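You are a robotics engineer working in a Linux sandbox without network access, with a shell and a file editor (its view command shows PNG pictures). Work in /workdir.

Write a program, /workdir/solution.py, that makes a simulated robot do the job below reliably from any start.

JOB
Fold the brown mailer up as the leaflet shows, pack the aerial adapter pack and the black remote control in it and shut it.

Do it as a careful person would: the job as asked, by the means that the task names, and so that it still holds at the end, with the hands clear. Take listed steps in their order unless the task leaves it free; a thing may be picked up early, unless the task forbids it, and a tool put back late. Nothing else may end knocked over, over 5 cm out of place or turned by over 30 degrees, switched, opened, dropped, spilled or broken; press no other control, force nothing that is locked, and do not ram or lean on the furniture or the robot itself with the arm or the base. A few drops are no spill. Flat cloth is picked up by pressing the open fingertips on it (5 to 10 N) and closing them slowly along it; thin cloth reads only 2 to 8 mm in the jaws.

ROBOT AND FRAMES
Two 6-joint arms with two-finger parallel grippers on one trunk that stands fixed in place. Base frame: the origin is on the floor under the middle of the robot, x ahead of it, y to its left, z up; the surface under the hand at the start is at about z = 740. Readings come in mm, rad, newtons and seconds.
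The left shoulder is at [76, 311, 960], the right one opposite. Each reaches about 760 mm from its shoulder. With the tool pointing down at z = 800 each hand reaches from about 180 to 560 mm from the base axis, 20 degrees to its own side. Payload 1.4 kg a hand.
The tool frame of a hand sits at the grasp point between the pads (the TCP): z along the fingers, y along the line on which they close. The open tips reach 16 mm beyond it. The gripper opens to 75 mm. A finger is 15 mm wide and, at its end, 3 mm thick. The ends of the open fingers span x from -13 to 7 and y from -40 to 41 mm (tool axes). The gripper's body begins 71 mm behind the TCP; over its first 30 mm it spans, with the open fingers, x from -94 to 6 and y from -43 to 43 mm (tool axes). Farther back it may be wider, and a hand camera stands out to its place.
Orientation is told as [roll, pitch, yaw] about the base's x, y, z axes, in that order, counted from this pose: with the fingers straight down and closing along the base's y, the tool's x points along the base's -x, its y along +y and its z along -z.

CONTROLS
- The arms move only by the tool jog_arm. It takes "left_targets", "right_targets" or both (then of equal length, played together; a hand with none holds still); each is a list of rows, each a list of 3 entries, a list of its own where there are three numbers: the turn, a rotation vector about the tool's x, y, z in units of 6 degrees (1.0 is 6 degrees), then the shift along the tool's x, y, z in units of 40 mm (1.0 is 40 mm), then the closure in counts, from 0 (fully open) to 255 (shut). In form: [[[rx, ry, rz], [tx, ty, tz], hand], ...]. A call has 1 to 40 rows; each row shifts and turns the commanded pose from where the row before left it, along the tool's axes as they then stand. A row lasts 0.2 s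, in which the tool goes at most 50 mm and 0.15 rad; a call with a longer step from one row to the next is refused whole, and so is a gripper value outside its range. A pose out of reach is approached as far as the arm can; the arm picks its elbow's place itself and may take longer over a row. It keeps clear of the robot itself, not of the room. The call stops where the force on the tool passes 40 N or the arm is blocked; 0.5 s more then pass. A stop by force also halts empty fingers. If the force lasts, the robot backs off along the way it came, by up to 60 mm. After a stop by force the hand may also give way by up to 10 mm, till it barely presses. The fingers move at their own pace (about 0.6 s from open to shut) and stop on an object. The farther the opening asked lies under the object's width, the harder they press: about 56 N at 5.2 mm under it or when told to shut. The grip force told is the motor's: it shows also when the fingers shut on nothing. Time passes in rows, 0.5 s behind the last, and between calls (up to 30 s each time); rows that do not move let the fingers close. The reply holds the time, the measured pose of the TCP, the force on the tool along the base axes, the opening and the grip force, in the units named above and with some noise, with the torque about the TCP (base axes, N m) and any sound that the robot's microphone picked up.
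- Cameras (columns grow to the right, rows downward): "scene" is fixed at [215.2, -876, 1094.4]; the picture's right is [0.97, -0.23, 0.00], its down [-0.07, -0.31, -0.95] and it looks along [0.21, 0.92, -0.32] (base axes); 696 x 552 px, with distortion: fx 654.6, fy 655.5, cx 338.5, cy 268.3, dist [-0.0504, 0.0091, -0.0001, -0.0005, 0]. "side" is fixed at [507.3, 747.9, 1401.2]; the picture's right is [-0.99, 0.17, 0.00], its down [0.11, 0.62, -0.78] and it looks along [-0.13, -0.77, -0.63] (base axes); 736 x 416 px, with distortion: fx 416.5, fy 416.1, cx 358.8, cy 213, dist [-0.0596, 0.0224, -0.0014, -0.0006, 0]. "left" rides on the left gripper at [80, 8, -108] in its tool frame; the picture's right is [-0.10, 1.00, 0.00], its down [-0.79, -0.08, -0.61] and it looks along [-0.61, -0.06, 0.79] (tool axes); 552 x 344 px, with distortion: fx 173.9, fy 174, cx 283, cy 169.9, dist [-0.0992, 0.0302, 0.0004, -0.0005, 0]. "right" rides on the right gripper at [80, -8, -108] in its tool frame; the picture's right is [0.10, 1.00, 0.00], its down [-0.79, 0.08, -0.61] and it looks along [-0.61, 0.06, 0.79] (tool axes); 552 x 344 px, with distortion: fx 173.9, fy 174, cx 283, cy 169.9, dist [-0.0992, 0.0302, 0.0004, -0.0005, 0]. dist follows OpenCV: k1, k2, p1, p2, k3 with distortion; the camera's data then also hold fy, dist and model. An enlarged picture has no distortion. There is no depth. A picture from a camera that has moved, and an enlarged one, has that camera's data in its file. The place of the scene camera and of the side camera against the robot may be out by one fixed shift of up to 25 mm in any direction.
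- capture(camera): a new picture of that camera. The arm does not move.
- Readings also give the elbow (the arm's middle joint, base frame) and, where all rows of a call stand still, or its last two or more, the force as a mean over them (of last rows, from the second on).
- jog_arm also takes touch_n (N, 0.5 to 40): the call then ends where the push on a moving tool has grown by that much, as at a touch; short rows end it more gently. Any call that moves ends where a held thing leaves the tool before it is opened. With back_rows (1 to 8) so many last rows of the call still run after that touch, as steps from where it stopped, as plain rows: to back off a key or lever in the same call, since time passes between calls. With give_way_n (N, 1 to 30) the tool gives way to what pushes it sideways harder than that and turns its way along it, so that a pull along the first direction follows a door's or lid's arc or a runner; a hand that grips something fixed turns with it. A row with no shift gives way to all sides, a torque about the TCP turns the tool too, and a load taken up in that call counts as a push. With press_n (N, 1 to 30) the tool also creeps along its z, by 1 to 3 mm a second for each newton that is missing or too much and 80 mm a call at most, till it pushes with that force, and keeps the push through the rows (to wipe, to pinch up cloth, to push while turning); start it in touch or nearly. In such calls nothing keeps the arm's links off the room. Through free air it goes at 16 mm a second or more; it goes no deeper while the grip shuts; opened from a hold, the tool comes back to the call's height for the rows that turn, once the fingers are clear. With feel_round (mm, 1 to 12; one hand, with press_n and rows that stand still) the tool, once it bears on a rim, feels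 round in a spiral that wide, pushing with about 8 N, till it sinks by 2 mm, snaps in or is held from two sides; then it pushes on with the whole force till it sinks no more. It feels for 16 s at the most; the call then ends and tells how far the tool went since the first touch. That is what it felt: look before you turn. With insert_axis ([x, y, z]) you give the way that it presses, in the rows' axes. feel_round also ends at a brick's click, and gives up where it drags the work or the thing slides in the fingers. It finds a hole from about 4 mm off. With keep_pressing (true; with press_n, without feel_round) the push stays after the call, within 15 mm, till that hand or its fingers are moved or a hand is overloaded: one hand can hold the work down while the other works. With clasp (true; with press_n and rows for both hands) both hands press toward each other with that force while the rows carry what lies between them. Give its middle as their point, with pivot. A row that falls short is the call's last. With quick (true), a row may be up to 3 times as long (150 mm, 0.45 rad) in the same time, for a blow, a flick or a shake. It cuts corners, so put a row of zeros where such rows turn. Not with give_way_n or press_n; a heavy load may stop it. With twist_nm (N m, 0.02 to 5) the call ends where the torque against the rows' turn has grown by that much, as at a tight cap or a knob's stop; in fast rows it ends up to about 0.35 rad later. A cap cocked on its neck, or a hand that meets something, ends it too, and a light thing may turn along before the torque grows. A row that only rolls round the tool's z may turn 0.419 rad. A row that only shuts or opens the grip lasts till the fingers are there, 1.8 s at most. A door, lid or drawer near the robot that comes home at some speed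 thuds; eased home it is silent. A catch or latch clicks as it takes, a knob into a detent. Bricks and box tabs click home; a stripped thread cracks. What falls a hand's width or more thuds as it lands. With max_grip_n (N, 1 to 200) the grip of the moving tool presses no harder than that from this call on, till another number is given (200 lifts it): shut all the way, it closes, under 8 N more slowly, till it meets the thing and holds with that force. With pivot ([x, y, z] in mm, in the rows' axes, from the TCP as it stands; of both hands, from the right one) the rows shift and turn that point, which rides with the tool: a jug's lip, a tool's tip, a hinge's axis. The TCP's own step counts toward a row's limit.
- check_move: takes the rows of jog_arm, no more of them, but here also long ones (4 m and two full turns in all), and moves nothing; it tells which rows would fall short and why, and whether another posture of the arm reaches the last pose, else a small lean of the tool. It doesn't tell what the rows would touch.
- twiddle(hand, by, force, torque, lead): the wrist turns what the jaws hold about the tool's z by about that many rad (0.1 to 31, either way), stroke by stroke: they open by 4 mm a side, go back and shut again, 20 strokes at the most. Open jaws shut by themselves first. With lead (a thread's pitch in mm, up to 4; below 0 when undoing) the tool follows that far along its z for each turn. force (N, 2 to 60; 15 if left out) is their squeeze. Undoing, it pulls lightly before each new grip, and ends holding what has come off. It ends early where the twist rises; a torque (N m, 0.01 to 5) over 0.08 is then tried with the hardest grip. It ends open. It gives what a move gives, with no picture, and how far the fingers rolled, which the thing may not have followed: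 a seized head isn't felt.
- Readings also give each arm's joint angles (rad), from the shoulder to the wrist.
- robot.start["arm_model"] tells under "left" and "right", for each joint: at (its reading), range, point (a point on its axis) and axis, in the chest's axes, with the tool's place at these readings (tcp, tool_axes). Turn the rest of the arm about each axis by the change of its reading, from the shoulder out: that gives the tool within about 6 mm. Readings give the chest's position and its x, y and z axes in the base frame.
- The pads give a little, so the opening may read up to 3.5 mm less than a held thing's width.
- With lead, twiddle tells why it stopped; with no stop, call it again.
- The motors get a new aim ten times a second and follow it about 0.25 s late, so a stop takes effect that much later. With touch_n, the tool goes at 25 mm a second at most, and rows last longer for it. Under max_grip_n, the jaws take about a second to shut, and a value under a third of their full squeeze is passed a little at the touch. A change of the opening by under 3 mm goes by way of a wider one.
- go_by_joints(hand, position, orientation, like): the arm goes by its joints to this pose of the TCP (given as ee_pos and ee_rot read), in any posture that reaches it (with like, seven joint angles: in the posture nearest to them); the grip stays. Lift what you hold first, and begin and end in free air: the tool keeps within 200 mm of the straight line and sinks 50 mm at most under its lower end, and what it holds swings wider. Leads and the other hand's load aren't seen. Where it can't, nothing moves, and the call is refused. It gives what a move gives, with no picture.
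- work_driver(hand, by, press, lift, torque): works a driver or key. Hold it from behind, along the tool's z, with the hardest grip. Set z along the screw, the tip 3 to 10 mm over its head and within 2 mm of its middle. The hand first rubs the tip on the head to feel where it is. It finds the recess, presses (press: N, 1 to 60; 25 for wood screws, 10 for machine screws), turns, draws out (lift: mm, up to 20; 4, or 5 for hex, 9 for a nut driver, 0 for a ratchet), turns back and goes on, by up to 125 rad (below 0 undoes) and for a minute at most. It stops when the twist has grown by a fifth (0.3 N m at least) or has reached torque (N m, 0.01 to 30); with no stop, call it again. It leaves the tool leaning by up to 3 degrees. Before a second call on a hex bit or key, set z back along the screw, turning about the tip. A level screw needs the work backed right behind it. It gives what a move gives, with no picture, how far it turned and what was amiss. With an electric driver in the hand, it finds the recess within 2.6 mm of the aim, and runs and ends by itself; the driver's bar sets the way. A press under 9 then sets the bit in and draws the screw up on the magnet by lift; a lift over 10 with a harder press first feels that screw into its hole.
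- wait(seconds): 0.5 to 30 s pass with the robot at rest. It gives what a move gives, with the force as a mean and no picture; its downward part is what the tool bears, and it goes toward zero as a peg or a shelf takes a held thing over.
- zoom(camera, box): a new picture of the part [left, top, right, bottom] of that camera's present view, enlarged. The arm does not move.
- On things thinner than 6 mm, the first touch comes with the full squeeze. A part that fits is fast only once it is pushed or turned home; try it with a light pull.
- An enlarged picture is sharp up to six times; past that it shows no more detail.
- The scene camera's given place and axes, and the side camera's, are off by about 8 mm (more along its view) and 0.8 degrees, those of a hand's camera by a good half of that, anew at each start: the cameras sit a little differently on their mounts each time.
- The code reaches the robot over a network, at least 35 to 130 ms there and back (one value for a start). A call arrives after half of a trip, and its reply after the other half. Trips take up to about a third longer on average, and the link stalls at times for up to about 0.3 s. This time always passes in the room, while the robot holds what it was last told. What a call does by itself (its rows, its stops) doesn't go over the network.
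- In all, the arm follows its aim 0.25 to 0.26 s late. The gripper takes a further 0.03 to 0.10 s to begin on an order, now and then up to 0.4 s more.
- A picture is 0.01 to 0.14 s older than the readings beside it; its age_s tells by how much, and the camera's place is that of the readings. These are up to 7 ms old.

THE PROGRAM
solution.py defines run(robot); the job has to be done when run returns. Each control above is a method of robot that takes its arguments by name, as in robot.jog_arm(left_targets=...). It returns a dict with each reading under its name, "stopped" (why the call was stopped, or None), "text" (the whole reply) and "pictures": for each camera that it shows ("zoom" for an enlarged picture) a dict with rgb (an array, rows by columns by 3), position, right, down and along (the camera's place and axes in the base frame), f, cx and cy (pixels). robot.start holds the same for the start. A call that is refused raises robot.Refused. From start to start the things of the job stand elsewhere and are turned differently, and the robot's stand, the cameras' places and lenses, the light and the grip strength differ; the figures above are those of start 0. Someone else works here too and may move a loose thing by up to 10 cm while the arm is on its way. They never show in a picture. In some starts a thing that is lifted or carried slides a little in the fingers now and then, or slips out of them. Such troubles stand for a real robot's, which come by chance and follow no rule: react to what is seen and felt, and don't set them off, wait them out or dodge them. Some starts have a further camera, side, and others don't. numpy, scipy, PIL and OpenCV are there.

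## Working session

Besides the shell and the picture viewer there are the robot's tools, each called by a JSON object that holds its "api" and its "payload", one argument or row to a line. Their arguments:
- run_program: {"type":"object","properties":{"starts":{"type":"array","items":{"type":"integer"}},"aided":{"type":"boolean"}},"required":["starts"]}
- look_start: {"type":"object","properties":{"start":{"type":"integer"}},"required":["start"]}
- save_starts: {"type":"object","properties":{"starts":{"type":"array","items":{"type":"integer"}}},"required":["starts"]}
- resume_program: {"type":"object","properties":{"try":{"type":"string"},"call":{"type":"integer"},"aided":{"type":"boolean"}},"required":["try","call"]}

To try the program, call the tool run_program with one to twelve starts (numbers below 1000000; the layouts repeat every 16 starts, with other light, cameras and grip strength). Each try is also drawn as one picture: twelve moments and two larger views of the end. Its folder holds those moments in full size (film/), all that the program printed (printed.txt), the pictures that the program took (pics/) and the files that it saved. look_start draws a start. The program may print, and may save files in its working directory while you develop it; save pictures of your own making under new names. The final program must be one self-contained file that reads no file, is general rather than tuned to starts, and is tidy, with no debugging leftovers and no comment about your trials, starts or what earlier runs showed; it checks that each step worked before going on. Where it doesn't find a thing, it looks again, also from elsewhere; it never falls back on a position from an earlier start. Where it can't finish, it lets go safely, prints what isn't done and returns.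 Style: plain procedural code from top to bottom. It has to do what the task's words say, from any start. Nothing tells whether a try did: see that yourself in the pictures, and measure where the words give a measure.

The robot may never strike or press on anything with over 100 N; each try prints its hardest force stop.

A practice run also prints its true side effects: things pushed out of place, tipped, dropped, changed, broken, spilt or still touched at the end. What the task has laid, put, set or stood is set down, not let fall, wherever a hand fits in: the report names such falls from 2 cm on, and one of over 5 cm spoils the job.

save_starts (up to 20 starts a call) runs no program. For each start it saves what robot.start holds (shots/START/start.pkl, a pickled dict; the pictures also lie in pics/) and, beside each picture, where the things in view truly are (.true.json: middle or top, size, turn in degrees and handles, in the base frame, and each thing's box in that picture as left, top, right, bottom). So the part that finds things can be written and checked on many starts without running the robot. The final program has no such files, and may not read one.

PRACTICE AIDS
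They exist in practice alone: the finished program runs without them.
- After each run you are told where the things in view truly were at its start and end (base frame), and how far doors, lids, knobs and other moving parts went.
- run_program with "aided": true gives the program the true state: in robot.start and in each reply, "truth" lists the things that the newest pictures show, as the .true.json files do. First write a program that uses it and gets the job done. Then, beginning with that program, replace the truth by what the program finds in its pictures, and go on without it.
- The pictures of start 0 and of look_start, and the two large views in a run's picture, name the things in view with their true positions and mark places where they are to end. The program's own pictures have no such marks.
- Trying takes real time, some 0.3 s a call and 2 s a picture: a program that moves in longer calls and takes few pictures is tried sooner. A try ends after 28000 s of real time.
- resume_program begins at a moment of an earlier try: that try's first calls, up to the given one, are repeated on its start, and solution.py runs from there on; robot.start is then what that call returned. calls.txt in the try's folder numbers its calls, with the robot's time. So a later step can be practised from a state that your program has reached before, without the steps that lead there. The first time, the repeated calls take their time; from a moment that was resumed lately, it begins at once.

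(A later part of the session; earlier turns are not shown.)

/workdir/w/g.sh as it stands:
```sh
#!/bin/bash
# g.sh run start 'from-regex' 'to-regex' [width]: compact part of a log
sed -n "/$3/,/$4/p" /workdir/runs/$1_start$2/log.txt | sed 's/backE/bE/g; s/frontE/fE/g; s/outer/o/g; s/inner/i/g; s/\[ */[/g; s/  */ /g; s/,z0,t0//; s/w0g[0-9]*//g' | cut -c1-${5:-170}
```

{"api": "run_program", "payload": {
  "starts": [19,22,29,31,17,20,25,26],
  "aided": true
}}

```text
start 19: the program ran to its end; ended at 504 s after 235 calls; force stops 0; side effects: none; picture: runs/084_start19/film.png
truly, at the start (base frame, mm): brown mailer middle [461.0, -92.0, 741.0], turned 106.0 degrees; aerial adapter pack middle [422.0, -440.0, 750.0], turned -89.0 degrees; brown mailer inside top [458.0, -93.0, 743.0], turned 106.0 degrees; black remote control middle [381.0, 302.0, 749.0], turned -77.0 degrees; brown mailer left lid wing middle [322.0, -241.0, 741.0], turned to 0.0 degrees (shut 90.0, open 0.0); brown mailer lid middle [294.0, -140.0, 741.0], turned to -0.0 degrees (shut 90.0, open 0.0); brown mailer left back ear middle [410.0, -226.0, 741.0], turned to 0.0 degrees (shut 90.0, open 0.0); brown mailer back wall middle [377.0, -116.0, 741.0], turned to -0.0 degrees (shut 90.0, open 0.0); brown mailer tuck flap middle [214.0, -163.0, 741.0], turned to -0.0 degrees (shut 90.0, open 0.0); brown mailer left outer wall middle [496.0, -212.0, 741.0], turned to -0.0 degrees (shut 90.0, open 0.0); brown mailer right lid wing middle [264.0, -39.0, 741.0], turned to 0.0 degrees (shut 90.0, open 0.0); brown mailer left wall top middle [505.0, -246.0, 741.0], turned to 0.0 degrees (shut 90.0, open 0.0); brown mailer right back ear middle [346.0, -5.0, 741.0],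 turned to 0.0 degrees (shut 90.0, open 0.0); brown mailer left inner wall middle [515.0, -278.0, 741.0], turned to 0.0 degrees (shut 90.0, open 0.0); brown mailer left front ear middle [576.0, -179.0, 741.0], turned to -0.0 degrees (shut 90.0, open 0.0); brown mailer right outer wall middle [427.0, 28.0, 741.0], turned to -0.0 degrees (shut 90.0, open 0.0)
truly, at the end (base frame, mm): brown mailer middle [405.0, 11.0, 741.0], turned -92.0 degrees; aerial adapter pack middle [410.0, -19.0, 753.0], turned 1.0 degrees; brown mailer inside top [409.0, 11.0, 743.0], turned -92.0 degrees; black remote control middle [411.0, 42.0, 752.0], turned -92.0 degrees; brown mailer right lid wing middle [459.0, -96.0, 860.0], turned to 0.8 degrees (shut 90.0, open 0.0); brown mailer left lid wing middle [465.0, 114.0, 860.0], turned to 0.2 degrees (shut 90.0, open 0.0); brown mailer right wall top middle [402.0, -79.0, 805.0], turned to 87.9 degrees (shut 90.0, open 0.0); brown mailer left wall top middle [408.0, 101.0, 804.0], turned to 90.5 degrees (shut 90.0, open 0.0); brown mailer left front ear middle [376.0, 102.0, 772.0], turned to 89.5 degrees (shut 90.0, open 0.0); brown mailer right front ear middle [370.0, -78.0, 772.0], turned to 89.5 degrees (shut 90.0, open 0.0); brown mailer right outer wall middle [402.0, -83.0, 773.0], turned to 89.6 degrees (shut 90.0, open 0.0); brown mailer left outer wall middle [408.0, 104.0, 773.0], turned to 89.6 degrees (shut 90.0, open 0.0); brown mailer right inner wall middle [403.0, -76.0, 774.0], turned to 91.5 degrees (shut 90.0, open 0.0); brown mailer left inner wall middle [408.0, 97.0, 773.0], turned to 88.9 degrees (shut 90.0, open 0.0); brown mailer right back ear middle [434.0, -80.0, 772.0], turned to 89.5 degrees (shut 90.0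, open 0.0); brown mailer left back ear middle [439.0, 100.0, 772.0], turned to 89.5 degrees (shut 90.0, open 0.0)
truly, parts that move: brown mailer left lid wing turns from 90 (shut) to 0 (open) degrees: 0 at the start, 0 to 0.2 on the way, 0.2 at the end; brown mailer lid turns from 90 (shut) to 0 (open) degrees: -0 at the start, -25.4 to 31.1 on the way, -0.8 at the end; brown mailer left back ear turns from 90 (shut) to 0 (open) degrees: 0 at the start, -76.9 to 172 on the way, 89.5 at the end; brown mailer back wall turns from 90 (shut) to 0 (open) degrees: -0 at the start, -0 to 160.8 on the way, 90.1 at the end; brown mailer tuck flap turns from 90 (shut) to 0 (open) degrees: -0 at the start, -0 to 0.7 on the way, 0.5 at the end; brown mailer left outer wall turns from 90 (shut) to 0 (open) degrees: -0 at the start, -0 to 90.4 on the way, 89.6 at the end; brown mailer right lid wing turns from 90 (shut) to 0 (open) degrees: 0 at the start, 0 to 5.3 on the way, 0.8 at the end; brown mailer left wall top turns from 90 (shut) to 0 (open) degrees: 0 at the start, 0 to 91.2 on the way, 90.5 at the end
Stopped, as a move was cut short: row 9 (row 9: the arm would meet the robot's body; short by 7.0 mm and 0.017 rad). Not done: pack the things, shut the lid.

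start 22: the program ran to its end; ended at 500 s after 237 calls; force stops 0; side effects: none; picture: runs/084_start22/film.png
truly, at the start (base frame, mm): brown mailer middle [345.0, -54.0, 741.0], turned -180.0 degrees; aerial adapter pack middle [312.0, -479.0, 750.0], turned 7.0 degrees; brown mailer inside top [345.0, -58.0, 743.0], turned -180.0 degrees; black remote control middle [257.0, 230.0, 749.0], turned -63.0 degrees; brown mailer right front ear middle [230.0, 32.0, 741.0], turned to -0.0 degrees (shut 90.0, open 0.0); brown mailer front wall middle [344.0, 34.0, 741.0], turned to 0.0 degrees (shut 90.0, open 0.0); brown mailer right outer wall middle [220.0, -55.0, 741.0], turned to -0.0 degrees (shut 90.0, open 0.0); brown mailer tuck flap middle [347.0, -311.0, 741.0], turned to -0.0 degrees (shut 90.0, open 0.0); brown mailer right wall top middle [185.0, -55.0, 741.0], turned to -0.0 degrees (shut 90.0, open 0.0); brown mailer lid middle [346.0, -228.0, 741.0], turned to -0.0 degrees (shut 90.0, open 0.0); brown mailer right inner wall middle [151.0, -55.0, 741.0], turned to -0.0 degrees (shut 90.0, open 0.0); brown mailer right lid wing middle [241.0, -229.0, 741.0], turned to 0.0 degrees (shut 90.0, open 0.0); brown mailer right back ear middle [231.0, -141.0, 741.0], turned to 0.0 degrees (shut 90.0, open 0.0); brown mailer left lid wing middle [451.0, -228.0, 741.0], turned to 0.0 degrees (shut 90.0, open 0.0); brown mailer back wall middle [346.0, -142.0, 741.0], turned to -0.0 degrees (shut 90.0, open 0.0); brown mailer left front ear middle [459.0, 33.0, 741.0], turned to -0.0 degrees (shut 90.0, open 0.0)
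truly, at the end (base frame, mm): brown mailer middle [403.0, 9.0, 741.0], turned -89.0 degrees; aerial adapter pack middle [407.0, -18.0, 753.0], turned 1.0 degrees; brown mailer inside top [407.0, 10.0, 743.0], turned -89.0 degrees; black remote control middle [405.0, 42.0, 752.0], turned -89.0 degrees; brown mailer left lid wing middle [463.0, 116.0, 860.0], turned to 0.2 degrees (shut 90.0, open 0.0); brown mailer right lid wing middle [466.0, -95.0, 860.0], turned to 0.8 degrees (shut 90.0, open 0.0); brown mailer left wall top middle [402.0, 100.0, 804.0], turned to 92.0 degrees (shut 90.0, open 0.0); brown mailer right wall top middle [404.0, -81.0, 805.0], turned to 88.1 degrees (shut 90.0, open 0.0); brown mailer left front ear middle [370.0, 99.0, 772.0], turned to 89.5 degrees (shut 90.0, open 0.0); brown mailer left outer wall middle [402.0, 103.0, 773.0], turned to 89.6 degrees (shut 90.0, open 0.0); brown mailer left inner wall middle [402.0, 96.0, 773.0], turned to 87.4 degrees (shut 90.0, open 0.0); brown mailer right outer wall middle [404.0, -84.0, 773.0], turned to 89.6 degrees (shut 90.0, open 0.0); brown mailer right inner wall middle [404.0, -77.0, 774.0], turned to 91.2 degrees (shut 90.0, open 0.0); brown mailer left back ear middle [433.0, 100.0, 772.0], turned to 89.5 degrees (shut 90.0, open 0.0); brown mailer right back ear middle [436.0, -80.0, 772.0], turned to 89.5 degrees (shut 90.0, open 0.0); brown mailer tuck flap middle [472.0, 10.0, 942.0], turned to 0.5 degrees (shut 90.0, open 0.0)
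truly, parts that move: brown mailer right front ear turns from 90 (shut) to 0 (open) degrees: -0 at the start, -39.4 to 172 on the way, 89.5 at the end; brown mailer front wall turns from 90 (shut) to 0 (open) degrees: 0 at the start, -0.4 to 152.6 on the way, 88.9 at the end; brown mailer right outer wall turns from 90 (shut) to 0 (open) degrees: -0 at the start, -0 to 90.4 on the way, 89.6 at the end; brown mailer tuck flap turns from 90 (shut) to 0 (open) degrees: -0 at the start, -0 to 0.7 on the way, 0.5 at the end; brown mailer right wall top turns from 90 (shut) to 0 (open) degrees: -0 at the start, -0.1 to 89.2 on the way, 88.1 at the end; brown mailer lid turns from 90 (shut) to 0 (open) degrees: -0 at the start, -25.3 to 31.1 on the way, -5.8 at the end; brown mailer right inner wall turns from 90 (shut) to 0 (open) degrees: -0 at the start, -0.1 to 111.2 on the way, 91.2 at the end; brown mailer right lid wing turns from 90 (shut) to 0 (open) degrees: 0 at the start, 0 to 6.6 on the way, 0.8 at the end
Stopped, as a thing to be packed lies out of reach. Not done: pack the things, shut the lid.

start 29: the program ran to its end; ended at 491 s after 224 calls; force stops 0; side effects: none; picture: runs/084_start29/film.png
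truly, at the start (base frame, mm): brown mailer middle [414.0, -37.0, 741.0], turned -101.0 degrees; aerial adapter pack middle [419.0, -401.0, 750.0], turned 83.0 degrees; brown mailer inside top [418.0, -37.0, 743.0], turned -101.0 degrees; black remote control middle [520.0, 355.0, 749.0], turned 134.0 degrees; brown mailer left front ear middle [351.0, 93.0, 741.0], turned to -0.0 degrees (shut 90.0, open 0.0); brown mailer left wall top middle [445.0, 120.0, 741.0], turned to 0.0 degrees (shut 90.0, open 0.0); brown mailer left inner wall middle [452.0, 154.0, 741.0], turned to 0.0 degrees (shut 90.0, open 0.0); brown mailer right front ear middle [307.0, -133.0, 741.0], turned to -0.0 degrees (shut 90.0, open 0.0); brown mailer left outer wall middle [438.0, 86.0, 741.0], turned to -0.0 degrees (shut 90.0, open 0.0); brown mailer right outer wall middle [390.0, -159.0, 741.0], turned to -0.0 degrees (shut 90.0, open 0.0); brown mailer right wall top middle [383.0, -193.0, 741.0], turned to 0.0 degrees (shut 90.0, open 0.0); brown mailer front wall middle [328.0, -20.0, 741.0], turned to 0.0 degrees (shut 90.0, open 0.0); brown mailer right inner wall middle [377.0, -227.0, 741.0], turned to 0.0 degrees (shut 90.0, open 0.0); brown mailer left back ear middle [521.0, 59.0, 741.0], turned to 0.0 degrees (shut 90.0, open 0.0); brown mailer right back ear middle [477.0, -166.0, 741.0], turned to 0.0 degrees (shut 90.0, open 0.0); brown mailer back wall middle [501.0, -54.0, 741.0], turned to -0.0 degrees (shut 90.0, open 0.0)
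truly, at the end (base frame, mm): brown mailer middle [400.0, -1.0, 741.0], turned -89.0 degrees; aerial adapter pack middle [407.0, -30.0, 753.0], turned -177.0 degrees; brown mailer inside top [404.0, -1.0, 743.0], turned -89.0 degrees; black remote control middle [403.0, 32.0, 752.0], turned 91.0 degrees; brown mailer right lid wing middle [456.0, -105.0, 860.0], turned to 0.1 degrees (shut 90.0, open 0.0); brown mailer left lid wing middle [455.0, 105.0, 860.0], turned to 0.3 degrees (shut 90.0, open 0.0); brown mailer left wall top middle [399.0, 90.0, 805.0], turned to 88.8 degrees (shut 90.0, open 0.0); brown mailer right wall top middle [401.0, -91.0, 805.0], turned to 90.2 degrees (shut 90.0, open 0.0); brown mailer left front ear middle [367.0, 89.0, 772.0], turned to 89.5 degrees (shut 90.0, open 0.0); brown mailer left outer wall middle [399.0, 93.0, 773.0], turned to 89.6 degrees (shut 90.0, open 0.0); brown mailer right outer wall middle [401.0, -94.0, 773.0], turned to 89.6 degrees (shut 90.0, open 0.0); brown mailer left inner wall middle [399.0, 86.0, 774.0], turned to 90.6 degrees (shut 90.0, open 0.0); brown mailer right inner wall middle [401.0, -87.0, 774.0], turned to 89.2 degrees (shut 90.0, open 0.0); brown mailer right back ear middle [432.0, -90.0, 771.0], turned to 89.5 degrees (shut 90.0, open 0.0); brown mailer left back ear middle [430.0, 90.0, 771.0], turned to 89.5 degrees (shut 90.0, open 0.0); brown mailer tuck flap middle [455.0, 0.0, 942.0], turned to 0.6 degrees (shut 90.0, open 0.0)
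truly, parts that move: brown mailer left front ear turns from 90 (shut) to 0 (open) degrees: -0 at the start, -34.5 to 172 on the way, 89.5 at the end; brown mailer left wall top turns from 90 (shut) to 0 (open) degrees: 0 at the start, 0 to 89.8 on the way, 88.8 at the end; brown mailer left inner wall turns from 90 (shut) to 0 (open) degrees: 0 at the start, 0 to 111.1 on the way, 90.6 at the end; brown mailer right front ear turns from 90 (shut) to 0 (open) degrees: -0 at the start, -34.5 to 172 on the way, 89.5 at the end; brown mailer left outer wall turns from 90 (shut) to 0 (open) degrees: -0 at the start, -0 to 90.1 on the way, 89.6 at the end; brown mailer right outer wall turns from 90 (shut) to 0 (open) degrees: -0 at the start, -0 to 90 on the way, 89.6 at the end; brown mailer right wall top turns from 90 (shut) to 0 (open) degrees: 0 at the start, 0 to 90.5 on the way, 90.2 at the end; brown mailer front wall turns from 90 (shut) to 0 (open) degrees: 0 at the start, 0 to 151.3 on the way, 88.9 at the end
Stopped, as a move was cut short: row 9 (row 9: the arm would meet the robot's body; short by 12.0 mm and 0.035 rad). Not done: pack the things, shut the lid.

start 31: the program ran to its end; ended at 506 s after 230 calls; force stops 0; side effects: none; picture: runs/084_start31/film.png
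truly, at the start (base frame, mm): brown mailer middle [297.0, -20.0, 741.0], turned -88.0 degrees; aerial adapter pack middle [283.0, -416.0, 750.0], turned 65.0 degrees; brown mailer inside top [301.0, -20.0, 743.0], turned -88.0 degrees; black remote control middle [354.0, 287.0, 749.0], turned -84.0 degrees; brown mailer left outer wall middle [292.0, 105.0, 741.0], turned to -0.0 degrees (shut 90.0, open 0.0); brown mailer left front ear middle [206.0, 91.0, 741.0], turned to -0.0 degrees (shut 90.0, open 0.0); brown mailer left wall top middle [290.0, 140.0, 741.0], turned to 0.0 degrees (shut 90.0, open 0.0); brown mailer right wall top middle [304.0, -179.0, 741.0], turned to 0.0 degrees (shut 90.0, open 0.0); brown mailer left inner wall middle [289.0, 174.0, 741.0], turned to 0.0 degrees (shut 90.0, open 0.0); brown mailer right inner wall middle [306.0, -214.0, 741.0], turned to 0.0 degrees (shut 90.0, open 0.0); brown mailer right outer wall middle [303.0, -145.0, 741.0], turned to -0.0 degrees (shut 90.0, open 0.0); brown mailer front wall middle [210.0, -24.0, 741.0], turned to 0.0 degrees (shut 90.0, open 0.0); brown mailer left back ear middle [379.0, 99.0, 741.0], turned to 0.0 degrees (shut 90.0, open 0.0); brown mailer right front ear middle [216.0, -138.0, 741.0], turned to -0.0 degrees (shut 90.0, open 0.0); brown mailer back wall middle [385.0, -16.0, 741.0], turned to -0.0 degrees (shut 90.0, open 0.0); brown mailer right back ear middle [389.0, -131.0, 741.0], turned to 0.0 degrees (shut 90.0, open 0.0)
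truly, at the end (base frame, mm): brown mailer middle [416.0, -4.0, 741.0], turned -90.0 degrees; aerial adapter pack middle [419.0, -30.0, 753.0], turned 1.0 degrees; brown mailer inside top [420.0, -4.0, 743.0], turned -90.0 degrees; black remote control middle [420.0, 27.0, 752.0], turned -90.0 degrees; brown mailer right lid wing middle [478.0, -109.0, 860.0], turned to 0.2 degrees (shut 90.0, open 0.0); brown mailer left lid wing middle [476.0, 102.0, 860.0], turned to 0.8 degrees (shut 90.0, open 0.0); brown mailer right wall top middle [417.0, -94.0, 805.0], turned to 89.1 degrees (shut 90.0, open 0.0); brown mailer left wall top middle [416.0, 86.0, 805.0], turned to 89.2 degrees (shut 90.0, open 0.0); brown mailer right front ear middle [385.0, -94.0, 772.0], turned to 89.5 degrees (shut 90.0, open 0.0); brown mailer left front ear middle [384.0, 86.0, 772.0], turned to 89.5 degrees (shut 90.0, open 0.0); brown mailer right outer wall middle [417.0, -98.0, 773.0], turned to 89.6 degrees (shut 90.0, open 0.0); brown mailer right inner wall middle [417.0, -90.0, 774.0], turned to 90.3 degrees (shut 90.0, open 0.0); brown mailer left outer wall middle [416.0, 90.0, 773.0], turned to 89.6 degrees (shut 90.0, open 0.0); brown mailer left inner wall middle [416.0, 82.0, 774.0], turned to 90.1 degrees (shut 90.0, open 0.0); brown mailer right back ear middle [449.0, -94.0, 772.0], turned to 89.5 degrees (shut 90.0, open 0.0); brown mailer left back ear middle [448.0, 86.0, 772.0], turned to 89.5 degrees (shut 90.0, open 0.0)
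truly, parts that move: brown mailer left outer wall turns from 90 (shut) to 0 (open) degrees: -0 at the start, -0 to 90.3 on the way, 89.6 at the end; brown mailer left front ear turns from 90 (shut) to 0 (open) degrees: -0 at the start, -30.5 to 172 on the way, 89.5 at the end; brown mailer left wall top turns from 90 (shut) to 0 (open) degrees: 0 at the start, 0 to 90.4 on the way, 89.2 at the end; brown mailer right wall top turns from 90 (shut) to 0 (open) degrees: 0 at the start, 0 to 90.3 on the way, 89.1 at the end; brown mailer left inner wall turns from 90 (shut) to 0 (open) degrees: 0 at the start, 0 to 111.2 on the way, 90.1 at the end; brown mailer right inner wall turns from 90 (shut) to 0 (open) degrees: 0 at the start, 0 to 111.4 on the way, 90.3 at the end; brown mailer right outer wall turns from 90 (shut) to 0 (open) degrees: -0 at the start, -0 to 90.4 on the way, 89.6 at the end; brown mailer front wall turns from 90 (shut) to 0 (open) degrees: 0 at the start, 0 to 150 on the way, 89 at the end
Stopped, as a thing to be packed lies out of reach. Not done: pack the things, shut the lid.

start 17: the program ran to its end; ended at 531 s after 239 calls; force stops 0; side effects: none; picture: runs/084_start17/film.png
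truly, at the start (base frame, mm): brown mailer middle [410.0, -27.0, 741.0], turned -64.0 degrees; aerial adapter pack middle [354.0, -286.0, 750.0], turned -69.0 degrees; brown mailer inside top [413.0, -25.0, 743.0], turned -64.0 degrees; black remote control middle [441.0, 231.0, 749.0], turned 148.0 degrees; brown mailer right front ear middle [381.0, -168.0, 741.0], turned to -0.0 degrees (shut 90.0, open 0.0); brown mailer front wall middle [330.0, -64.0, 741.0], turned to 0.0 degrees (shut 90.0, open 0.0); brown mailer right outer wall middle [463.0, -139.0, 741.0], turned to -0.0 degrees (shut 90.0, open 0.0); brown mailer right wall top middle [478.0, -171.0, 741.0], turned to 0.0 degrees (shut 90.0, open 0.0); brown mailer right inner wall middle [493.0, -202.0, 741.0], turned to 0.0 degrees (shut 90.0, open 0.0); brown mailer right back ear middle [537.0, -93.0, 741.0], turned to 0.0 degrees (shut 90.0, open 0.0); brown mailer back wall middle [489.0, 11.0, 741.0], turned to -0.0 degrees (shut 90.0, open 0.0); brown mailer left front ear middle [282.0, 40.0, 741.0], turned to -0.0 degrees (shut 90.0, open 0.0); brown mailer left outer wall middle [356.0, 86.0, 741.0], turned to -0.0 degrees (shut 90.0, open 0.0); brown mailer right lid wing middle [613.0, -46.0, 741.0], turned to 0.0 degrees (shut 90.0, open 0.0); brown mailer left wall top middle [341.0, 118.0, 741.0], turned to 0.0 degrees (shut 90.0, open 0.0); brown mailer left back ear middle [438.0, 115.0, 741.0], turned to 0.0 degrees (shut 90.0, open 0.0)
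truly, at the end (base frame, mm): brown mailer middle [406.0, -5.0, 741.0], turned -90.0 degrees; aerial adapter pack middle [410.0, -31.0, 753.0], turned 1.0 degrees; brown mailer inside top [410.0, -5.0, 743.0], turned -90.0 degrees; black remote control middle [412.0, 27.0, 752.0], turned 89.0 degrees; brown mailer right lid wing middle [462.0, -110.0, 860.0], turned to 0.3 degrees (shut 90.0, open 0.0); brown mailer right wall top middle [406.0, -95.0, 805.0], turned to 89.9 degrees (shut 90.0, open 0.0); brown mailer left lid wing middle [462.0, 101.0, 860.0], turned to 0.9 degrees (shut 90.0, open 0.0); brown mailer right front ear middle [374.0, -95.0, 772.0], turned to 89.5 degrees (shut 90.0, open 0.0); brown mailer right outer wall middle [406.0, -98.0, 773.0], turned to 89.6 degrees (shut 90.0, open 0.0); brown mailer left wall top middle [406.0, 86.0, 805.0], turned to 89.8 degrees (shut 90.0, open 0.0); brown mailer right inner wall middle [406.0, -91.0, 774.0], turned to 89.4 degrees (shut 90.0, open 0.0); brown mailer left front ear middle [374.0, 85.0, 772.0], turned to 89.5 degrees (shut 90.0, open 0.0); brown mailer right back ear middle [437.0, -95.0, 771.0], turned to 89.5 degrees (shut 90.0, open 0.0); brown mailer left outer wall middle [406.0, 89.0, 773.0], turned to 89.6 degrees (shut 90.0, open 0.0); brown mailer left inner wall middle [406.0, 82.0, 774.0], turned to 89.5 degrees (shut 90.0, open 0.0); brown mailer left back ear middle [437.0, 85.0, 771.0], turned to 89.5 degrees (shut 90.0, open 0.0)
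truly, parts that move: brown mailer right front ear turns from 90 (shut) to 0 (open) degrees: -0 at the start, -33 to 172 on the way, 89.5 at the end; brown mailer front wall turns from 90 (shut) to 0 (open) degrees: 0 at the start, 0 to 150.7 on the way, 88.5 at the end; brown mailer right outer wall turns from 90 (shut) to 0 (open) degrees: -0 at the start, -0 to 90.1 on the way, 89.6 at the end; brown mailer right wall top turns from 90 (shut) to 0 (open) degrees: 0 at the start, -0.1 to 90.6 on the way, 89.9 at the end; brown mailer right inner wall turns from 90 (shut) to 0 (open) degrees: 0 at the start, 0 to 111.2 on the way, 89.4 at the end; brown mailer right back ear turns from 90 (shut) to 0 (open) degrees: 0 at the start, -73.9 to 172 on the way, 89.5 at the end; brown mailer back wall turns from 90 (shut) to 0 (open) degrees: -0 at the start, -0 to 160 on the way, 90.4 at the end; brown mailer left front ear turns from 90 (shut) to 0 (open) degrees: -0 at the start, -33 to 172 on the way, 89.5 at the end
Stopped, as a move was cut short: row 9 (row 9: the arm would meet the robot's body; short by 8.0 mm and 0.035 rad). Not done: pack the things, shut the lid.

start 20: the program ran to its end; ended at 182 s after 85 calls; force stops 0; side effects: none; picture: runs/084_start20/film.png
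truly, at the start (base frame, mm): brown mailer middle [427.0, 4.0, 741.0], turned -137.0 degrees; aerial adapter pack middle [338.0, -267.0, 750.0], turned -152.0 degrees; brown mailer inside top [430.0, 1.0, 743.0], turned -137.0 degrees; black remote control middle [282.0, 410.0, 749.0], turned -28.0 degrees; brown mailer right wall top middle [311.0, -106.0, 741.0], turned to 0.0 degrees (shut 90.0, open 0.0); brown mailer right inner wall middle [286.0, -129.0, 741.0], turned to 0.0 degrees (shut 90.0, open 0.0); brown mailer right outer wall middle [336.0, -82.0, 741.0], turned to -0.0 degrees (shut 90.0, open 0.0); brown mailer right back ear middle [403.0, -138.0, 741.0], turned to 0.0 degrees (shut 90.0, open 0.0); brown mailer right front ear middle [284.0, -12.0, 741.0], turned to -0.0 degrees (shut 90.0, open 0.0); brown mailer right lid wing middle [471.0, -196.0, 741.0], turned to 0.0 degrees (shut 90.0, open 0.0); brown mailer back wall middle [488.0, -60.0, 741.0], turned to -0.0 degrees (shut 90.0, open 0.0); brown mailer front wall middle [367.0, 68.0, 741.0], turned to 0.0 degrees (shut 90.0, open 0.0); brown mailer lid middle [547.0, -123.0, 741.0], turned to -0.0 degrees (shut 90.0, open 0.0); brown mailer left outer wall middle [518.0, 89.0, 741.0], turned to -0.0 degrees (shut 90.0, open 0.0); brown mailer left back ear middle [570.0, 19.0, 741.0], turned to 0.0 degrees (shut 90.0, open 0.0); brown mailer left front ear middle [452.0, 146.0, 741.0], turned to -0.0 degrees (shut 90.0, open 0.0)
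truly, at the end (base frame, mm): brown mailer middle [387.0, 32.0, 741.0], turned 170.0 degrees; aerial adapter pack middle [400.0, -423.0, 750.0], turned 179.0 degrees; brown mailer inside top [387.0, 28.0, 743.0], turned 170.0 degrees; black remote control middle [405.0, 428.0, 749.0], turned -91.0 degrees; brown mailer tuck flap middle [371.0, -59.0, 939.0], turned to 0.6 degrees (shut 90.0, open 0.0); brown mailer right front ear middle [285.0, 115.0, 771.0], turned to -0.6 degrees (shut 90.0, open 0.0); brown mailer lid middle [374.0, -44.0, 858.0], turned to -2.1 degrees (shut 90.0, open 0.0); brown mailer front wall middle [398.0, 94.0, 772.0], turned to 77.2 degrees (shut 90.0, open 0.0); brown mailer left lid wing middle [477.0, -62.0, 858.0], turned to 0.2 degrees (shut 90.0, open 0.0); brown mailer right lid wing middle [270.0, -25.0, 858.0], turned to 1.0 degrees (shut 90.0, open 0.0); brown mailer back wall middle [376.0, -29.0, 773.0], turned to 80.9 degrees (shut 90.0, open 0.0); brown mailer right outer wall middle [264.0, 54.0, 742.0], turned to 0.0 degrees (shut 90.0, open 0.0); brown mailer right wall top middle [230.0, 60.0, 742.0], turned to -0.0 degrees (shut 90.0, open 0.0); brown mailer left front ear middle [512.0, 74.0, 771.0], turned to -0.6 degrees (shut 90.0, open 0.0); brown mailer left back ear middle [484.0, -60.0, 769.0], turned to -29.4 degrees (shut 90.0, open 0.0); brown mailer right back ear middle [264.0, -20.0, 769.0], turned to -27.9 degrees (shut 90.0, open 0.0)
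truly, parts that move: brown mailer right wall top turns from 90 (shut) to 0 (open) degrees: 0 at the start, 0 to 0 on the way, -0 at the end; brown mailer right inner wall turns from 90 (shut) to 0 (open) degrees: 0 at the start, 0 to 0 on the way, -0 at the end; brown mailer right outer wall turns from 90 (shut) to 0 (open) degrees: -0 at the start, -0 to 0.6 on the way, 0 at the end; brown mailer right back ear turns from 90 (shut) to 0 (open) degrees: 0 at the start, -72.6 to 0.2 on the way, -27.9 at the end; brown mailer right front ear turns from 90 (shut) to 0 (open) degrees: -0 at the start, -0.6 to 0.2 on the way, -0.6 at the end; brown mailer right lid wing turns from 90 (shut) to 0 (open) degrees: 0 at the start, 0 to 4.6 on the way, 1 at the end; brown mailer back wall turns from 90 (shut) to 0 (open) degrees: -0 at the start, -0 to 159.6 on the way, 80.9 at the end; brown mailer front wall turns from 90 (shut) to 0 (open) degrees: 0 at the start, 0 to 134.7 on the way, 77.2 at the end
Stopped, as a move was cut short: row 13 (row 13: the arm would meet the other arm; short by 13.0 mm and 0.017 rad). Not done: fold the front wall, fold the ears in, roll the side walls, pack the things, shut the lid.

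start 25: the program ran to its end; ended at 87 s after 56 calls; force stops 1, the hardest at 40 N; side effects: none; picture: runs/084_start25/film.png
truly, at the start (base frame, mm): brown mailer middle [336.0, -96.0, 741.0], turned -43.0 degrees; aerial adapter pack middle [240.0, -448.0, 750.0], turned -156.0 degrees; brown mailer inside top [339.0, -93.0, 743.0], turned -43.0 degrees; black remote control middle [331.0, 259.0, 749.0], turned 31.0 degrees; brown mailer left back ear middle [312.0, 46.0, 741.0], turned to 0.0 degrees (shut 90.0, open 0.0); brown mailer right front ear middle [360.0, -238.0, 741.0], turned to -0.0 degrees (shut 90.0, open 0.0); brown mailer left outer wall middle [245.0, -10.0, 741.0], turned to -0.0 degrees (shut 90.0, open 0.0); brown mailer left wall top middle [220.0, 14.0, 741.0], turned to 0.0 degrees (shut 90.0, open 0.0); brown mailer left inner wall middle [195.0, 37.0, 741.0], turned to 0.0 degrees (shut 90.0, open 0.0); brown mailer front wall middle [276.0, -160.0, 741.0], turned to 0.0 degrees (shut 90.0, open 0.0); brown mailer left lid wing middle [380.0, 103.0, 741.0], turned to 0.0 degrees (shut 90.0, open 0.0); brown mailer right outer wall middle [427.0, -182.0, 741.0], turned to -0.0 degrees (shut 90.0, open 0.0); brown mailer back wall middle [397.0, -32.0, 741.0], turned to -0.0 degrees (shut 90.0, open 0.0); brown mailer left front ear middle [193.0, -80.0, 741.0], turned to -0.0 degrees (shut 90.0, open 0.0); brown mailer right wall top middle [452.0, -206.0, 741.0], turned to 0.0 degrees (shut 90.0, open 0.0); brown mailer right inner wall middle [477.0, -230.0, 741.0], turned to 0.0 degrees (shut 90.0, open 0.0)
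truly, at the end (base frame, mm): brown mailer middle [383.0, -87.0, 742.0], turned -2.0 degrees; aerial adapter pack middle [397.0, -421.0, 750.0], turned 179.0 degrees; brown mailer inside top [383.0, -83.0, 743.0], turned -2.0 degrees; black remote control middle [408.0, 429.0, 749.0], turned 90.0 degrees; brown mailer front wall middle [380.0, -174.0, 742.0], turned to 0.0 degrees (shut 90.0, open 0.0); brown mailer left front ear middle [265.0, -170.0, 742.0], turned to 0.3 degrees (shut 90.0, open 0.0); brown mailer tuck flap middle [392.0, 170.0, 742.0], turned to 0.1 degrees (shut 90.0, open 0.0); brown mailer right front ear middle [495.0, -177.0, 741.0], turned to -0.0 degrees (shut 90.0, open 0.0); brown mailer left lid wing middle [284.0, 91.0, 742.0], turned to 0.1 degrees (shut 90.0, open 0.0); brown mailer lid middle [389.0, 88.0, 742.0], turned to -0.0 degrees (shut 90.0, open 0.0); brown mailer left outer wall middle [258.0, -83.0, 742.0], turned to 0.0 degrees (shut 90.0, open 0.0); brown mailer left wall top middle [223.0, -81.0, 742.0], turned to 0.0 degrees (shut 90.0, open 0.0); brown mailer left inner wall middle [189.0, -80.0, 742.0], turned to 0.0 degrees (shut 90.0, open 0.0); brown mailer right outer wall middle [508.0, -91.0, 742.0], turned to 0.0 degrees (shut 90.0, open 0.0); brown mailer right lid wing middle [494.0, 85.0, 742.0], turned to 0.2 degrees (shut 90.0, open 0.0); brown mailer right wall top middle [543.0, -92.0, 742.0], turned to -0.0 degrees (shut 90.0, open 0.0)
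truly, parts that move: brown mailer left back ear turns from 90 (shut) to 0 (open) degrees: 0 at the start, 0 to 0.1 on the way, 0.1 at the end; brown mailer right front ear turns from 90 (shut) to 0 (open) degrees: -0 at the start, -0 to -0 on the way, -0 at the end; brown mailer left outer wall turns from 90 (shut) to 0 (open) degrees: -0 at the start, -0 to -0 on the way, 0 at the end; brown mailer left wall top turns from 90 (shut) to 0 (open) degrees: 0 at the start, 0 to 0 on the way, 0 at the end; brown mailer left inner wall turns from 90 (shut) to 0 (open) degrees: 0 at the start, 0 to 0 on the way, 0 at the end; brown mailer front wall turns from 90 (shut) to 0 (open) degrees: 0 at the start, 0 to 0 on the way, 0 at the end; brown mailer left lid wing turns from 90 (shut) to 0 (open) degrees: 0 at the start, 0 to 0.1 on the way, 0.1 at the end; brown mailer right outer wall turns from 90 (shut) to 0 (open) degrees: -0 at the start, -0 to -0 on the way, 0 at the end
Stopped, as a move was cut short: stopped in row 28 (left hand): the force on the tool passed its limit at 40 N (the readings are from after the stop); the commanded pose is now the measured one. Not done: fold the back wall, fold the front wall, fold the ears in, roll the side walls, pack the things, shut the lid.

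start 26: the program ran to its end; ended at 524 s after 248 calls; force stops 0; side effects: none; picture: runs/084_start26/film.png
truly, at the start (base frame, mm): brown mailer middle [457.0, -85.0, 741.0], turned -66.0 degrees; aerial adapter pack middle [386.0, -381.0, 750.0], turned -29.0 degrees; brown mailer inside top [461.0, -83.0, 743.0], turned -66.0 degrees; black remote control middle [559.0, 201.0, 749.0], turned -6.0 degrees; brown mailer right front ear middle [426.0, -225.0, 741.0], turned to -0.0 degrees (shut 90.0, open 0.0); brown mailer front wall middle [377.0, -121.0, 741.0], turned to 0.0 degrees (shut 90.0, open 0.0); brown mailer right outer wall middle [509.0, -199.0, 741.0], turned to -0.0 degrees (shut 90.0, open 0.0); brown mailer right wall top middle [523.0, -231.0, 741.0], turned to 0.0 degrees (shut 90.0, open 0.0); brown mailer left front ear middle [331.0, -16.0, 741.0], turned to -0.0 degrees (shut 90.0, open 0.0); brown mailer right inner wall middle [537.0, -262.0, 741.0], turned to 0.0 degrees (shut 90.0, open 0.0); brown mailer left outer wall middle [406.0, 29.0, 741.0], turned to -0.0 degrees (shut 90.0, open 0.0); brown mailer right back ear middle [583.0, -154.0, 741.0], turned to 0.0 degrees (shut 90.0, open 0.0); brown mailer back wall middle [537.0, -49.0, 741.0], turned to -0.0 degrees (shut 90.0, open 0.0); brown mailer left wall top middle [391.0, 61.0, 741.0], turned to 0.0 degrees (shut 90.0, open 0.0); brown mailer left inner wall middle [377.0, 92.0, 741.0], turned to 0.0 degrees (shut 90.0, open 0.0); brown mailer left back ear middle [489.0, 56.0, 741.0], turned to 0.0 degrees (shut 90.0, open 0.0)
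truly, at the end (base frame, mm): brown mailer middle [399.0, -16.0, 741.0], turned -90.0 degrees; aerial adapter pack middle [402.0, -44.0, 753.0], turned 0.0 degrees; brown mailer inside top [403.0, -16.0, 743.0], turned -90.0 degrees; black remote control middle [404.0, 18.0, 752.0], turned 90.0 degrees; brown mailer right lid wing middle [454.0, -121.0, 860.0], turned to 0.0 degrees (shut 90.0, open 0.0); brown mailer right wall top middle [398.0, -106.0, 805.0], turned to 89.5 degrees (shut 90.0, open 0.0); brown mailer left lid wing middle [455.0, 89.0, 860.0], turned to 0.8 degrees (shut 90.0, open 0.0); brown mailer right front ear middle [366.0, -106.0, 772.0], turned to 89.5 degrees (shut 90.0, open 0.0); brown mailer right outer wall middle [398.0, -109.0, 773.0], turned to 89.6 degrees (shut 90.0, open 0.0); brown mailer right inner wall middle [398.0, -102.0, 774.0], turned to 89.8 degrees (shut 90.0, open 0.0); brown mailer left wall top middle [399.0, 75.0, 805.0], turned to 88.8 degrees (shut 90.0, open 0.0); brown mailer right back ear middle [429.0, -106.0, 771.0], turned to 89.5 degrees (shut 90.0, open 0.0); brown mailer left front ear middle [367.0, 75.0, 772.0], turned to 89.5 degrees (shut 90.0, open 0.0); brown mailer left outer wall middle [399.0, 78.0, 773.0], turned to 89.6 degrees (shut 90.0, open 0.0); brown mailer left inner wall middle [399.0, 71.0, 774.0], turned to 90.5 degrees (shut 90.0, open 0.0); brown mailer tuck flap middle [456.0, -16.0, 942.0], turned to 0.5 degrees (shut 90.0, open 0.0)
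truly, parts that move: brown mailer right front ear turns from 90 (shut) to 0 (open) degrees: -0 at the start, -30.5 to 172 on the way, 89.5 at the end; brown mailer front wall turns from 90 (shut) to 0 (open) degrees: 0 at the start, 0 to 149.9 on the way, 89.3 at the end; brown mailer right outer wall turns from 90 (shut) to 0 (open) degrees: -0 at the start, -0 to 90.4 on the way, 89.6 at the end; brown mailer right wall top turns from 90 (shut) to 0 (open) degrees: 0 at the start, 0 to 90.4 on the way, 89.5 at the end; brown mailer left front ear turns from 90 (shut) to 0 (open) degrees: -0 at the start, -30.5 to 172 on the way, 89.5 at the end; brown mailer right inner wall turns from 90 (shut) to 0 (open) degrees: 0 at the start, 0 to 111.1 on the way, 89.8 at the end; brown mailer left outer wall turns from 90 (shut) to 0 (open) degrees: -0 at the start, -0 to 90.3 on the way, 89.6 at the end; brown mailer right back ear turns from 90 (shut) to 0 (open) degrees: 0 at the start, -75.4 to 172 on the way, 89.5 at the end
Stopped, as a move was cut short: row 9 (row 9: the arm would meet the robot's body; short by 9.0 mm and 0.035 rad). Not done: pack the things, shut the lid.
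```

```bash
cd /workdir && cat src/f_pack.py && for s in 19 22; do echo == $s; w/g.sh 084 $s 'MARK fold_sides' 'MARK end' 200; done
```

```text
# ---------------------------------------------------------------- the things to pack

PARKED = (400, 425)
SLOT = {"aerial adapter pack": 28, "black remote control": -33}
PACKING_PITCH = 33


def thing_grip(T, pitch):
    """The tool's pose across a thing that lies at T, with the fin along T's first axis and raised by `pitch`."""
    R = DOWN @ rot((0, -np.radians(pitch), 0))
    return T @ frame(R, vec(-4, 0, 6) - R @ vec(0, 0, 16))


def hand_for(T):
    return HANDS[int(T[1, 3] < 0)]


def grip_for(T):
    """A pose in which the nearer hand can take a thing at T, and its pitch."""
    for skew in (0, 10, -10, 20, -20):
        for pitch in (PACKING_PITCH, 15, 0, -20, 48):
            for yaw in sorted(wrap(yaw_of(T) + skew + vec(0, 180)), key=abs):
                grip = thing_grip(flat_at(*T[:2, 3], yaw), pitch)
                if reaches(hand_for(T), grip) and reaches(hand_for(T), raised(grip, 60)):
                    return grip, pitch
    raise Trouble("a thing to be packed lies out of reach")


def find_thing(name, pics=()):
    pics = list(pics)
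    for pose in (None, (300, 330, 970), (420, 300, 960), (380, 330, 960, -70), (380, 260, 960, 50)):
        pics += both_look(*pose) if pose else []
        if pics and (T := spot_thing(pics, name)) is not None:
            return T
    raise Trouble(f"the {name} was not found")


def rest_pose(hand):
    return own_side(hand, 350, 300, 890)


def take(name):
    """Grips a thing, after a look from close by. Returns the hand, its pose and its pitch."""
    for _ in range(6):
        T = S["things"][name]
        hand, (grip, pitch) = hand_for(T), grip_for(T)
        must(move({hand: [rest_pose(hand), raised(grip, 60)]}, opening={hand: 75}, rest=1))
        pic = look(hand); seen_thing(name, [pic], T)
        seen = spot_thing([pic], name, T)
        S["things"][name] = find_thing(name) if seen is None else seen
        if seen is None or hand_for(seen) != hand or gap(seen, T)[0] > 25:
            continue
        over, (grip, pitch) = grip, grip_for(seen)
        if gap(over, grip)[1] > 0.5:
            continue
        must(move({hand: [raised(grip, 35), grip]}, mm=15))
        width = jaws(hand, 0, 7, max_grip_n=30); note("taken")
        if abs(width - THINGS[name][1] + 1) < 4:
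            S["loaded"] = hand
            return hand, grip, pitch
        jaws(hand, 75, 3, max_grip_n=200)
        must(move({hand: [raised(grip, 80)]}, mm=25))
    raise Trouble(f"the {name} could not be gripped")


def bear(hand, name, path, **options):
    """Moves a hand that holds a thing. Tells whether it still does."""
    why = move({hand: path}, **options)
    if "held thing left" not in (why or ""):
        must(why)
    return not why and S["last"][hand + "_width"] > THINGS[name][1] - 7


def release(hand, name, spare):
    S["loaded"] = None
    jaws(hand, THINGS[name][1] + spare, 3, max_grip_n=200)


def set_aside(name, hand, grip, pitch):
    """Sets the held thing down beside the working space. Tells whether it got there."""
    goal = flat_at(PARKED[0], PARKED[1] * SIDE[hand], 0)
    if any(gap(goal, T)[0] < 90 for other, T in S["things"].items() if other != name):
        goal[1, 3] += 110 * SIDE[hand]
    put = thing_grip(goal, pitch)
    kept = bear(hand, name, [raised(grip, 16), raised(put, 16)], mm=25, rad=0.1) and bear(hand, name, [put], mm=8, rest=1)
    release(hand, name, 25); note("parked")
    S["things"][name] = goal if kept else flat_at(*fingertip(hand)[:2], yaw_of(where(hand)))
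    must(move({hand: [raised(where(hand), 50), rest_pose(hand)]}, mm=30))
    return kept


def park(name):
    for _ in range(4):
        if set_aside(name, *take(name)):
            return
    raise Trouble(f"the {name} could not be set aside")


def in_the_way(name):
    length, width, _ = THINGS[name]
    corners = apply(S["things"][name], [(s * length / 2, t * width / 2, 0) for s in (1, -1) for t in (1, -1)])
    return np.abs(corners[:, 1]).min() < 385 or grip_for(S["things"][name])[1] != PACKING_PITCH


def lay_in(name, hand, grip):
    """Lays the held thing on the mailer's floor, a little toward the back so that the tuck flap has room."""
    put = thing_grip(S["box"] @ frame(rot_z(90), (SLOT[name], 0, CARD)), PACKING_PITCH)
    front = frame(p=S["box"][:3, :3] @ (0, -42, 92)) @ put
    aside = frame(p=(0, 150 * SIDE[hand], 0)) @ front
    way = [raised(grip, 16), frame(p=(0, 80 * SIDE[hand], -72)) @ aside, aside, front, raised(put, 84)]
    kept = bear(hand, name, way, mm=30); note("carried"); seen_thing(name, [look(hand)], put, "held")
    kept = kept and bear(hand, name, [raised(put, 30), put, frame(p=S["box"][:3, :3] @ (0, 5, 0)) @ put], mm=12); note("set")
    release(hand, name, 8)
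    here = put if kept else where(hand)
    must(move({hand: [raised(here, 30), raised(here, 50) @ frame(p=(0, 0, -50)), aside]}, mm=25)); note("released")


def packed(name, pics):
    """Whether the thing is seen to lie on the mailer's floor."""
    T = spot_thing(pics, name, S["box"], CARD); seen_thing(name, pics, S["box"], "packed", T)
    if T is None:
        return False
    length, width, _ = THINGS[name]
    corners = apply(inv(S["box"]) @ T, [(s * length / 2, t * width / 2, 0) for s in (1, -1) for t in (1, -1)])
    S["things"][name] = T
    return (np.abs(corners[:, :2]) < (90, 62)).all()


def pack(name):
    for _ in range(4):
        hand, grip, pitch = take(name)
        if pitch != PACKING_PITCH:
            set_aside(name, hand, grip, pitch)
            continue
        lay_in(name, hand, grip)
        pics = relocate()[1]
        if packed(name, pics):
            return
        S["things"][name] = find_thing(name, pics)
    raise Trouble(f"the {name} could not be packed")
== 19
MARK fold_sides call 199
THING aerial [422. -440.] 0.82 (array([7.1, 2.9]), -1)
taken t=453 L[-209 -23 170]F[0 -1 0] R[447 29 6]F[0 0 0]w44g30 off1,-1,-1 
carried t=459 R[30 -7 92]F[1 -1 1]w43g31 off1,-1,-1 
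THING held aerial at 32,-6,-0 z87 tilt6
set t=461 R[24 5 20]F[1 -2 5]w43g31 off1,-1,-1 
released t=466 R[177 -43 100]F[-3 2 0]w53g0 off1,-1,-1 
SEEN pack drift1,-1,-1 at 404,5,-92 err-0,1,1.0 sh0.95 back=nan>90 lid=nan>-1
PACKED aerial 0.72 29,7,3
THING black [408. 432.] 0.87 (array([-7., -5.]), 0)
taken t=476 L[-422 -16 7]F[1 0 1]w39g31 R[220 -16 170]F[0 -1 0] off0,-1,-1 
carried t=481 L[-34 -6 92]F[-3 -2 0]w39g31 off0,-1,-1 
THING held black at -33,-2,-1 z94 tilt1
set t=483 L[-32 0 11]F[-2 -3 0]w39g32 off0,-1,-1 
released t=487 L[-183 -51 100]F[1 1 0]w48g0 off0,-1,-1 
SEEN pack drift0,-1,-1 at 404,5,-92 err-0,1,1.0 sh0.95 back=nan>90 lid=nan>-1
PACKED black 0.36 None
 stop: row 9 (row 9: the arm would meet the robot's body; short by 7.0 mm and 0.017 rad) clicks 2
EXC Trouble("a move was cut short: row 9 (row 9: the arm would meet the robot's body; short by 7.0 mm and 0.017 rad)") ['pack:hand, grip, pitch = take(name)', 'take:must(move({hand: [rest_pose(hand), 
fail t=496 L[-322 -110 213]F[0 1 0]w75g0 R[221 -208 67]F[-1 0 0]w75g0 off0,-1,-1 
MARK end call 235
== 22
MARK fold_sides call 203
THING aerial [399. -420.] 0.83 (array([-2., -4.]), 0)
taken t=452 L[-209 -13 170]F[1 -1 0] R[429 -16 7]F[-1 0 0]w44g27 off0,-0,-0 
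carried t=457 R[29 -8 91]F[0 -1 0]w44g26 off0,-0,-0 
THING held aerial at 29,-6,-0 z91 tilt2
set t=459 R[26 0 13]F[1 -1 0]w44g26 off0,-0,-0 
released t=464 R[177 -50 101]F[0 -2 0]w53g0 off0,-0,-0 
SEEN pack drift0,-0,-0 at 402,6,-89 err0,0,-0.0 sh0.93 back=nan>90 lid=nan>-6
PACKED aerial 0.71 27,4,-1
THING black [405. 425.] 0.85 (array([-4., 0.]), -2)
taken t=475 L[-419 2 7]F[0 1 0]w40g27 R[221 -22 170]F[0 1 0] off-0,-0,0 
carried t=479 L[-35 -8 93]F[-1 -4 0]w40g28 off-0,-0,0 
THING held black at -34,-6,0 z95 tilt1
set t=481 L[-33 0 12]F[0 0 0]w40g28 off-0,-0,0 
released t=486 L[-184 -44 102]F[1 1 1]w48g0 off-0,-0,0 
SEEN pack drift-0,-0,0 at 402,6,-89 err-1,0,0.0 sh0.88 back=nan>90 lid=nan>-6
PACKED black 0.43 None
THING black [405. 42.] 0.29 None
EXC Trouble('a thing to be packed lies out of reach') ['pack:hand, grip, pitch = take(name)', 'take:hand, (grip, pitch) = hand_for(T), grip_for(T)', 'grip_for:raise Trouble("a thing to be packed lies 
fail t=495 L[-326 -98 214]F[0 -1 -1]w75g0 R[334 -108 213]F[0 1 1]w75g0 off1,-0,-0 
MARK end call 237
```

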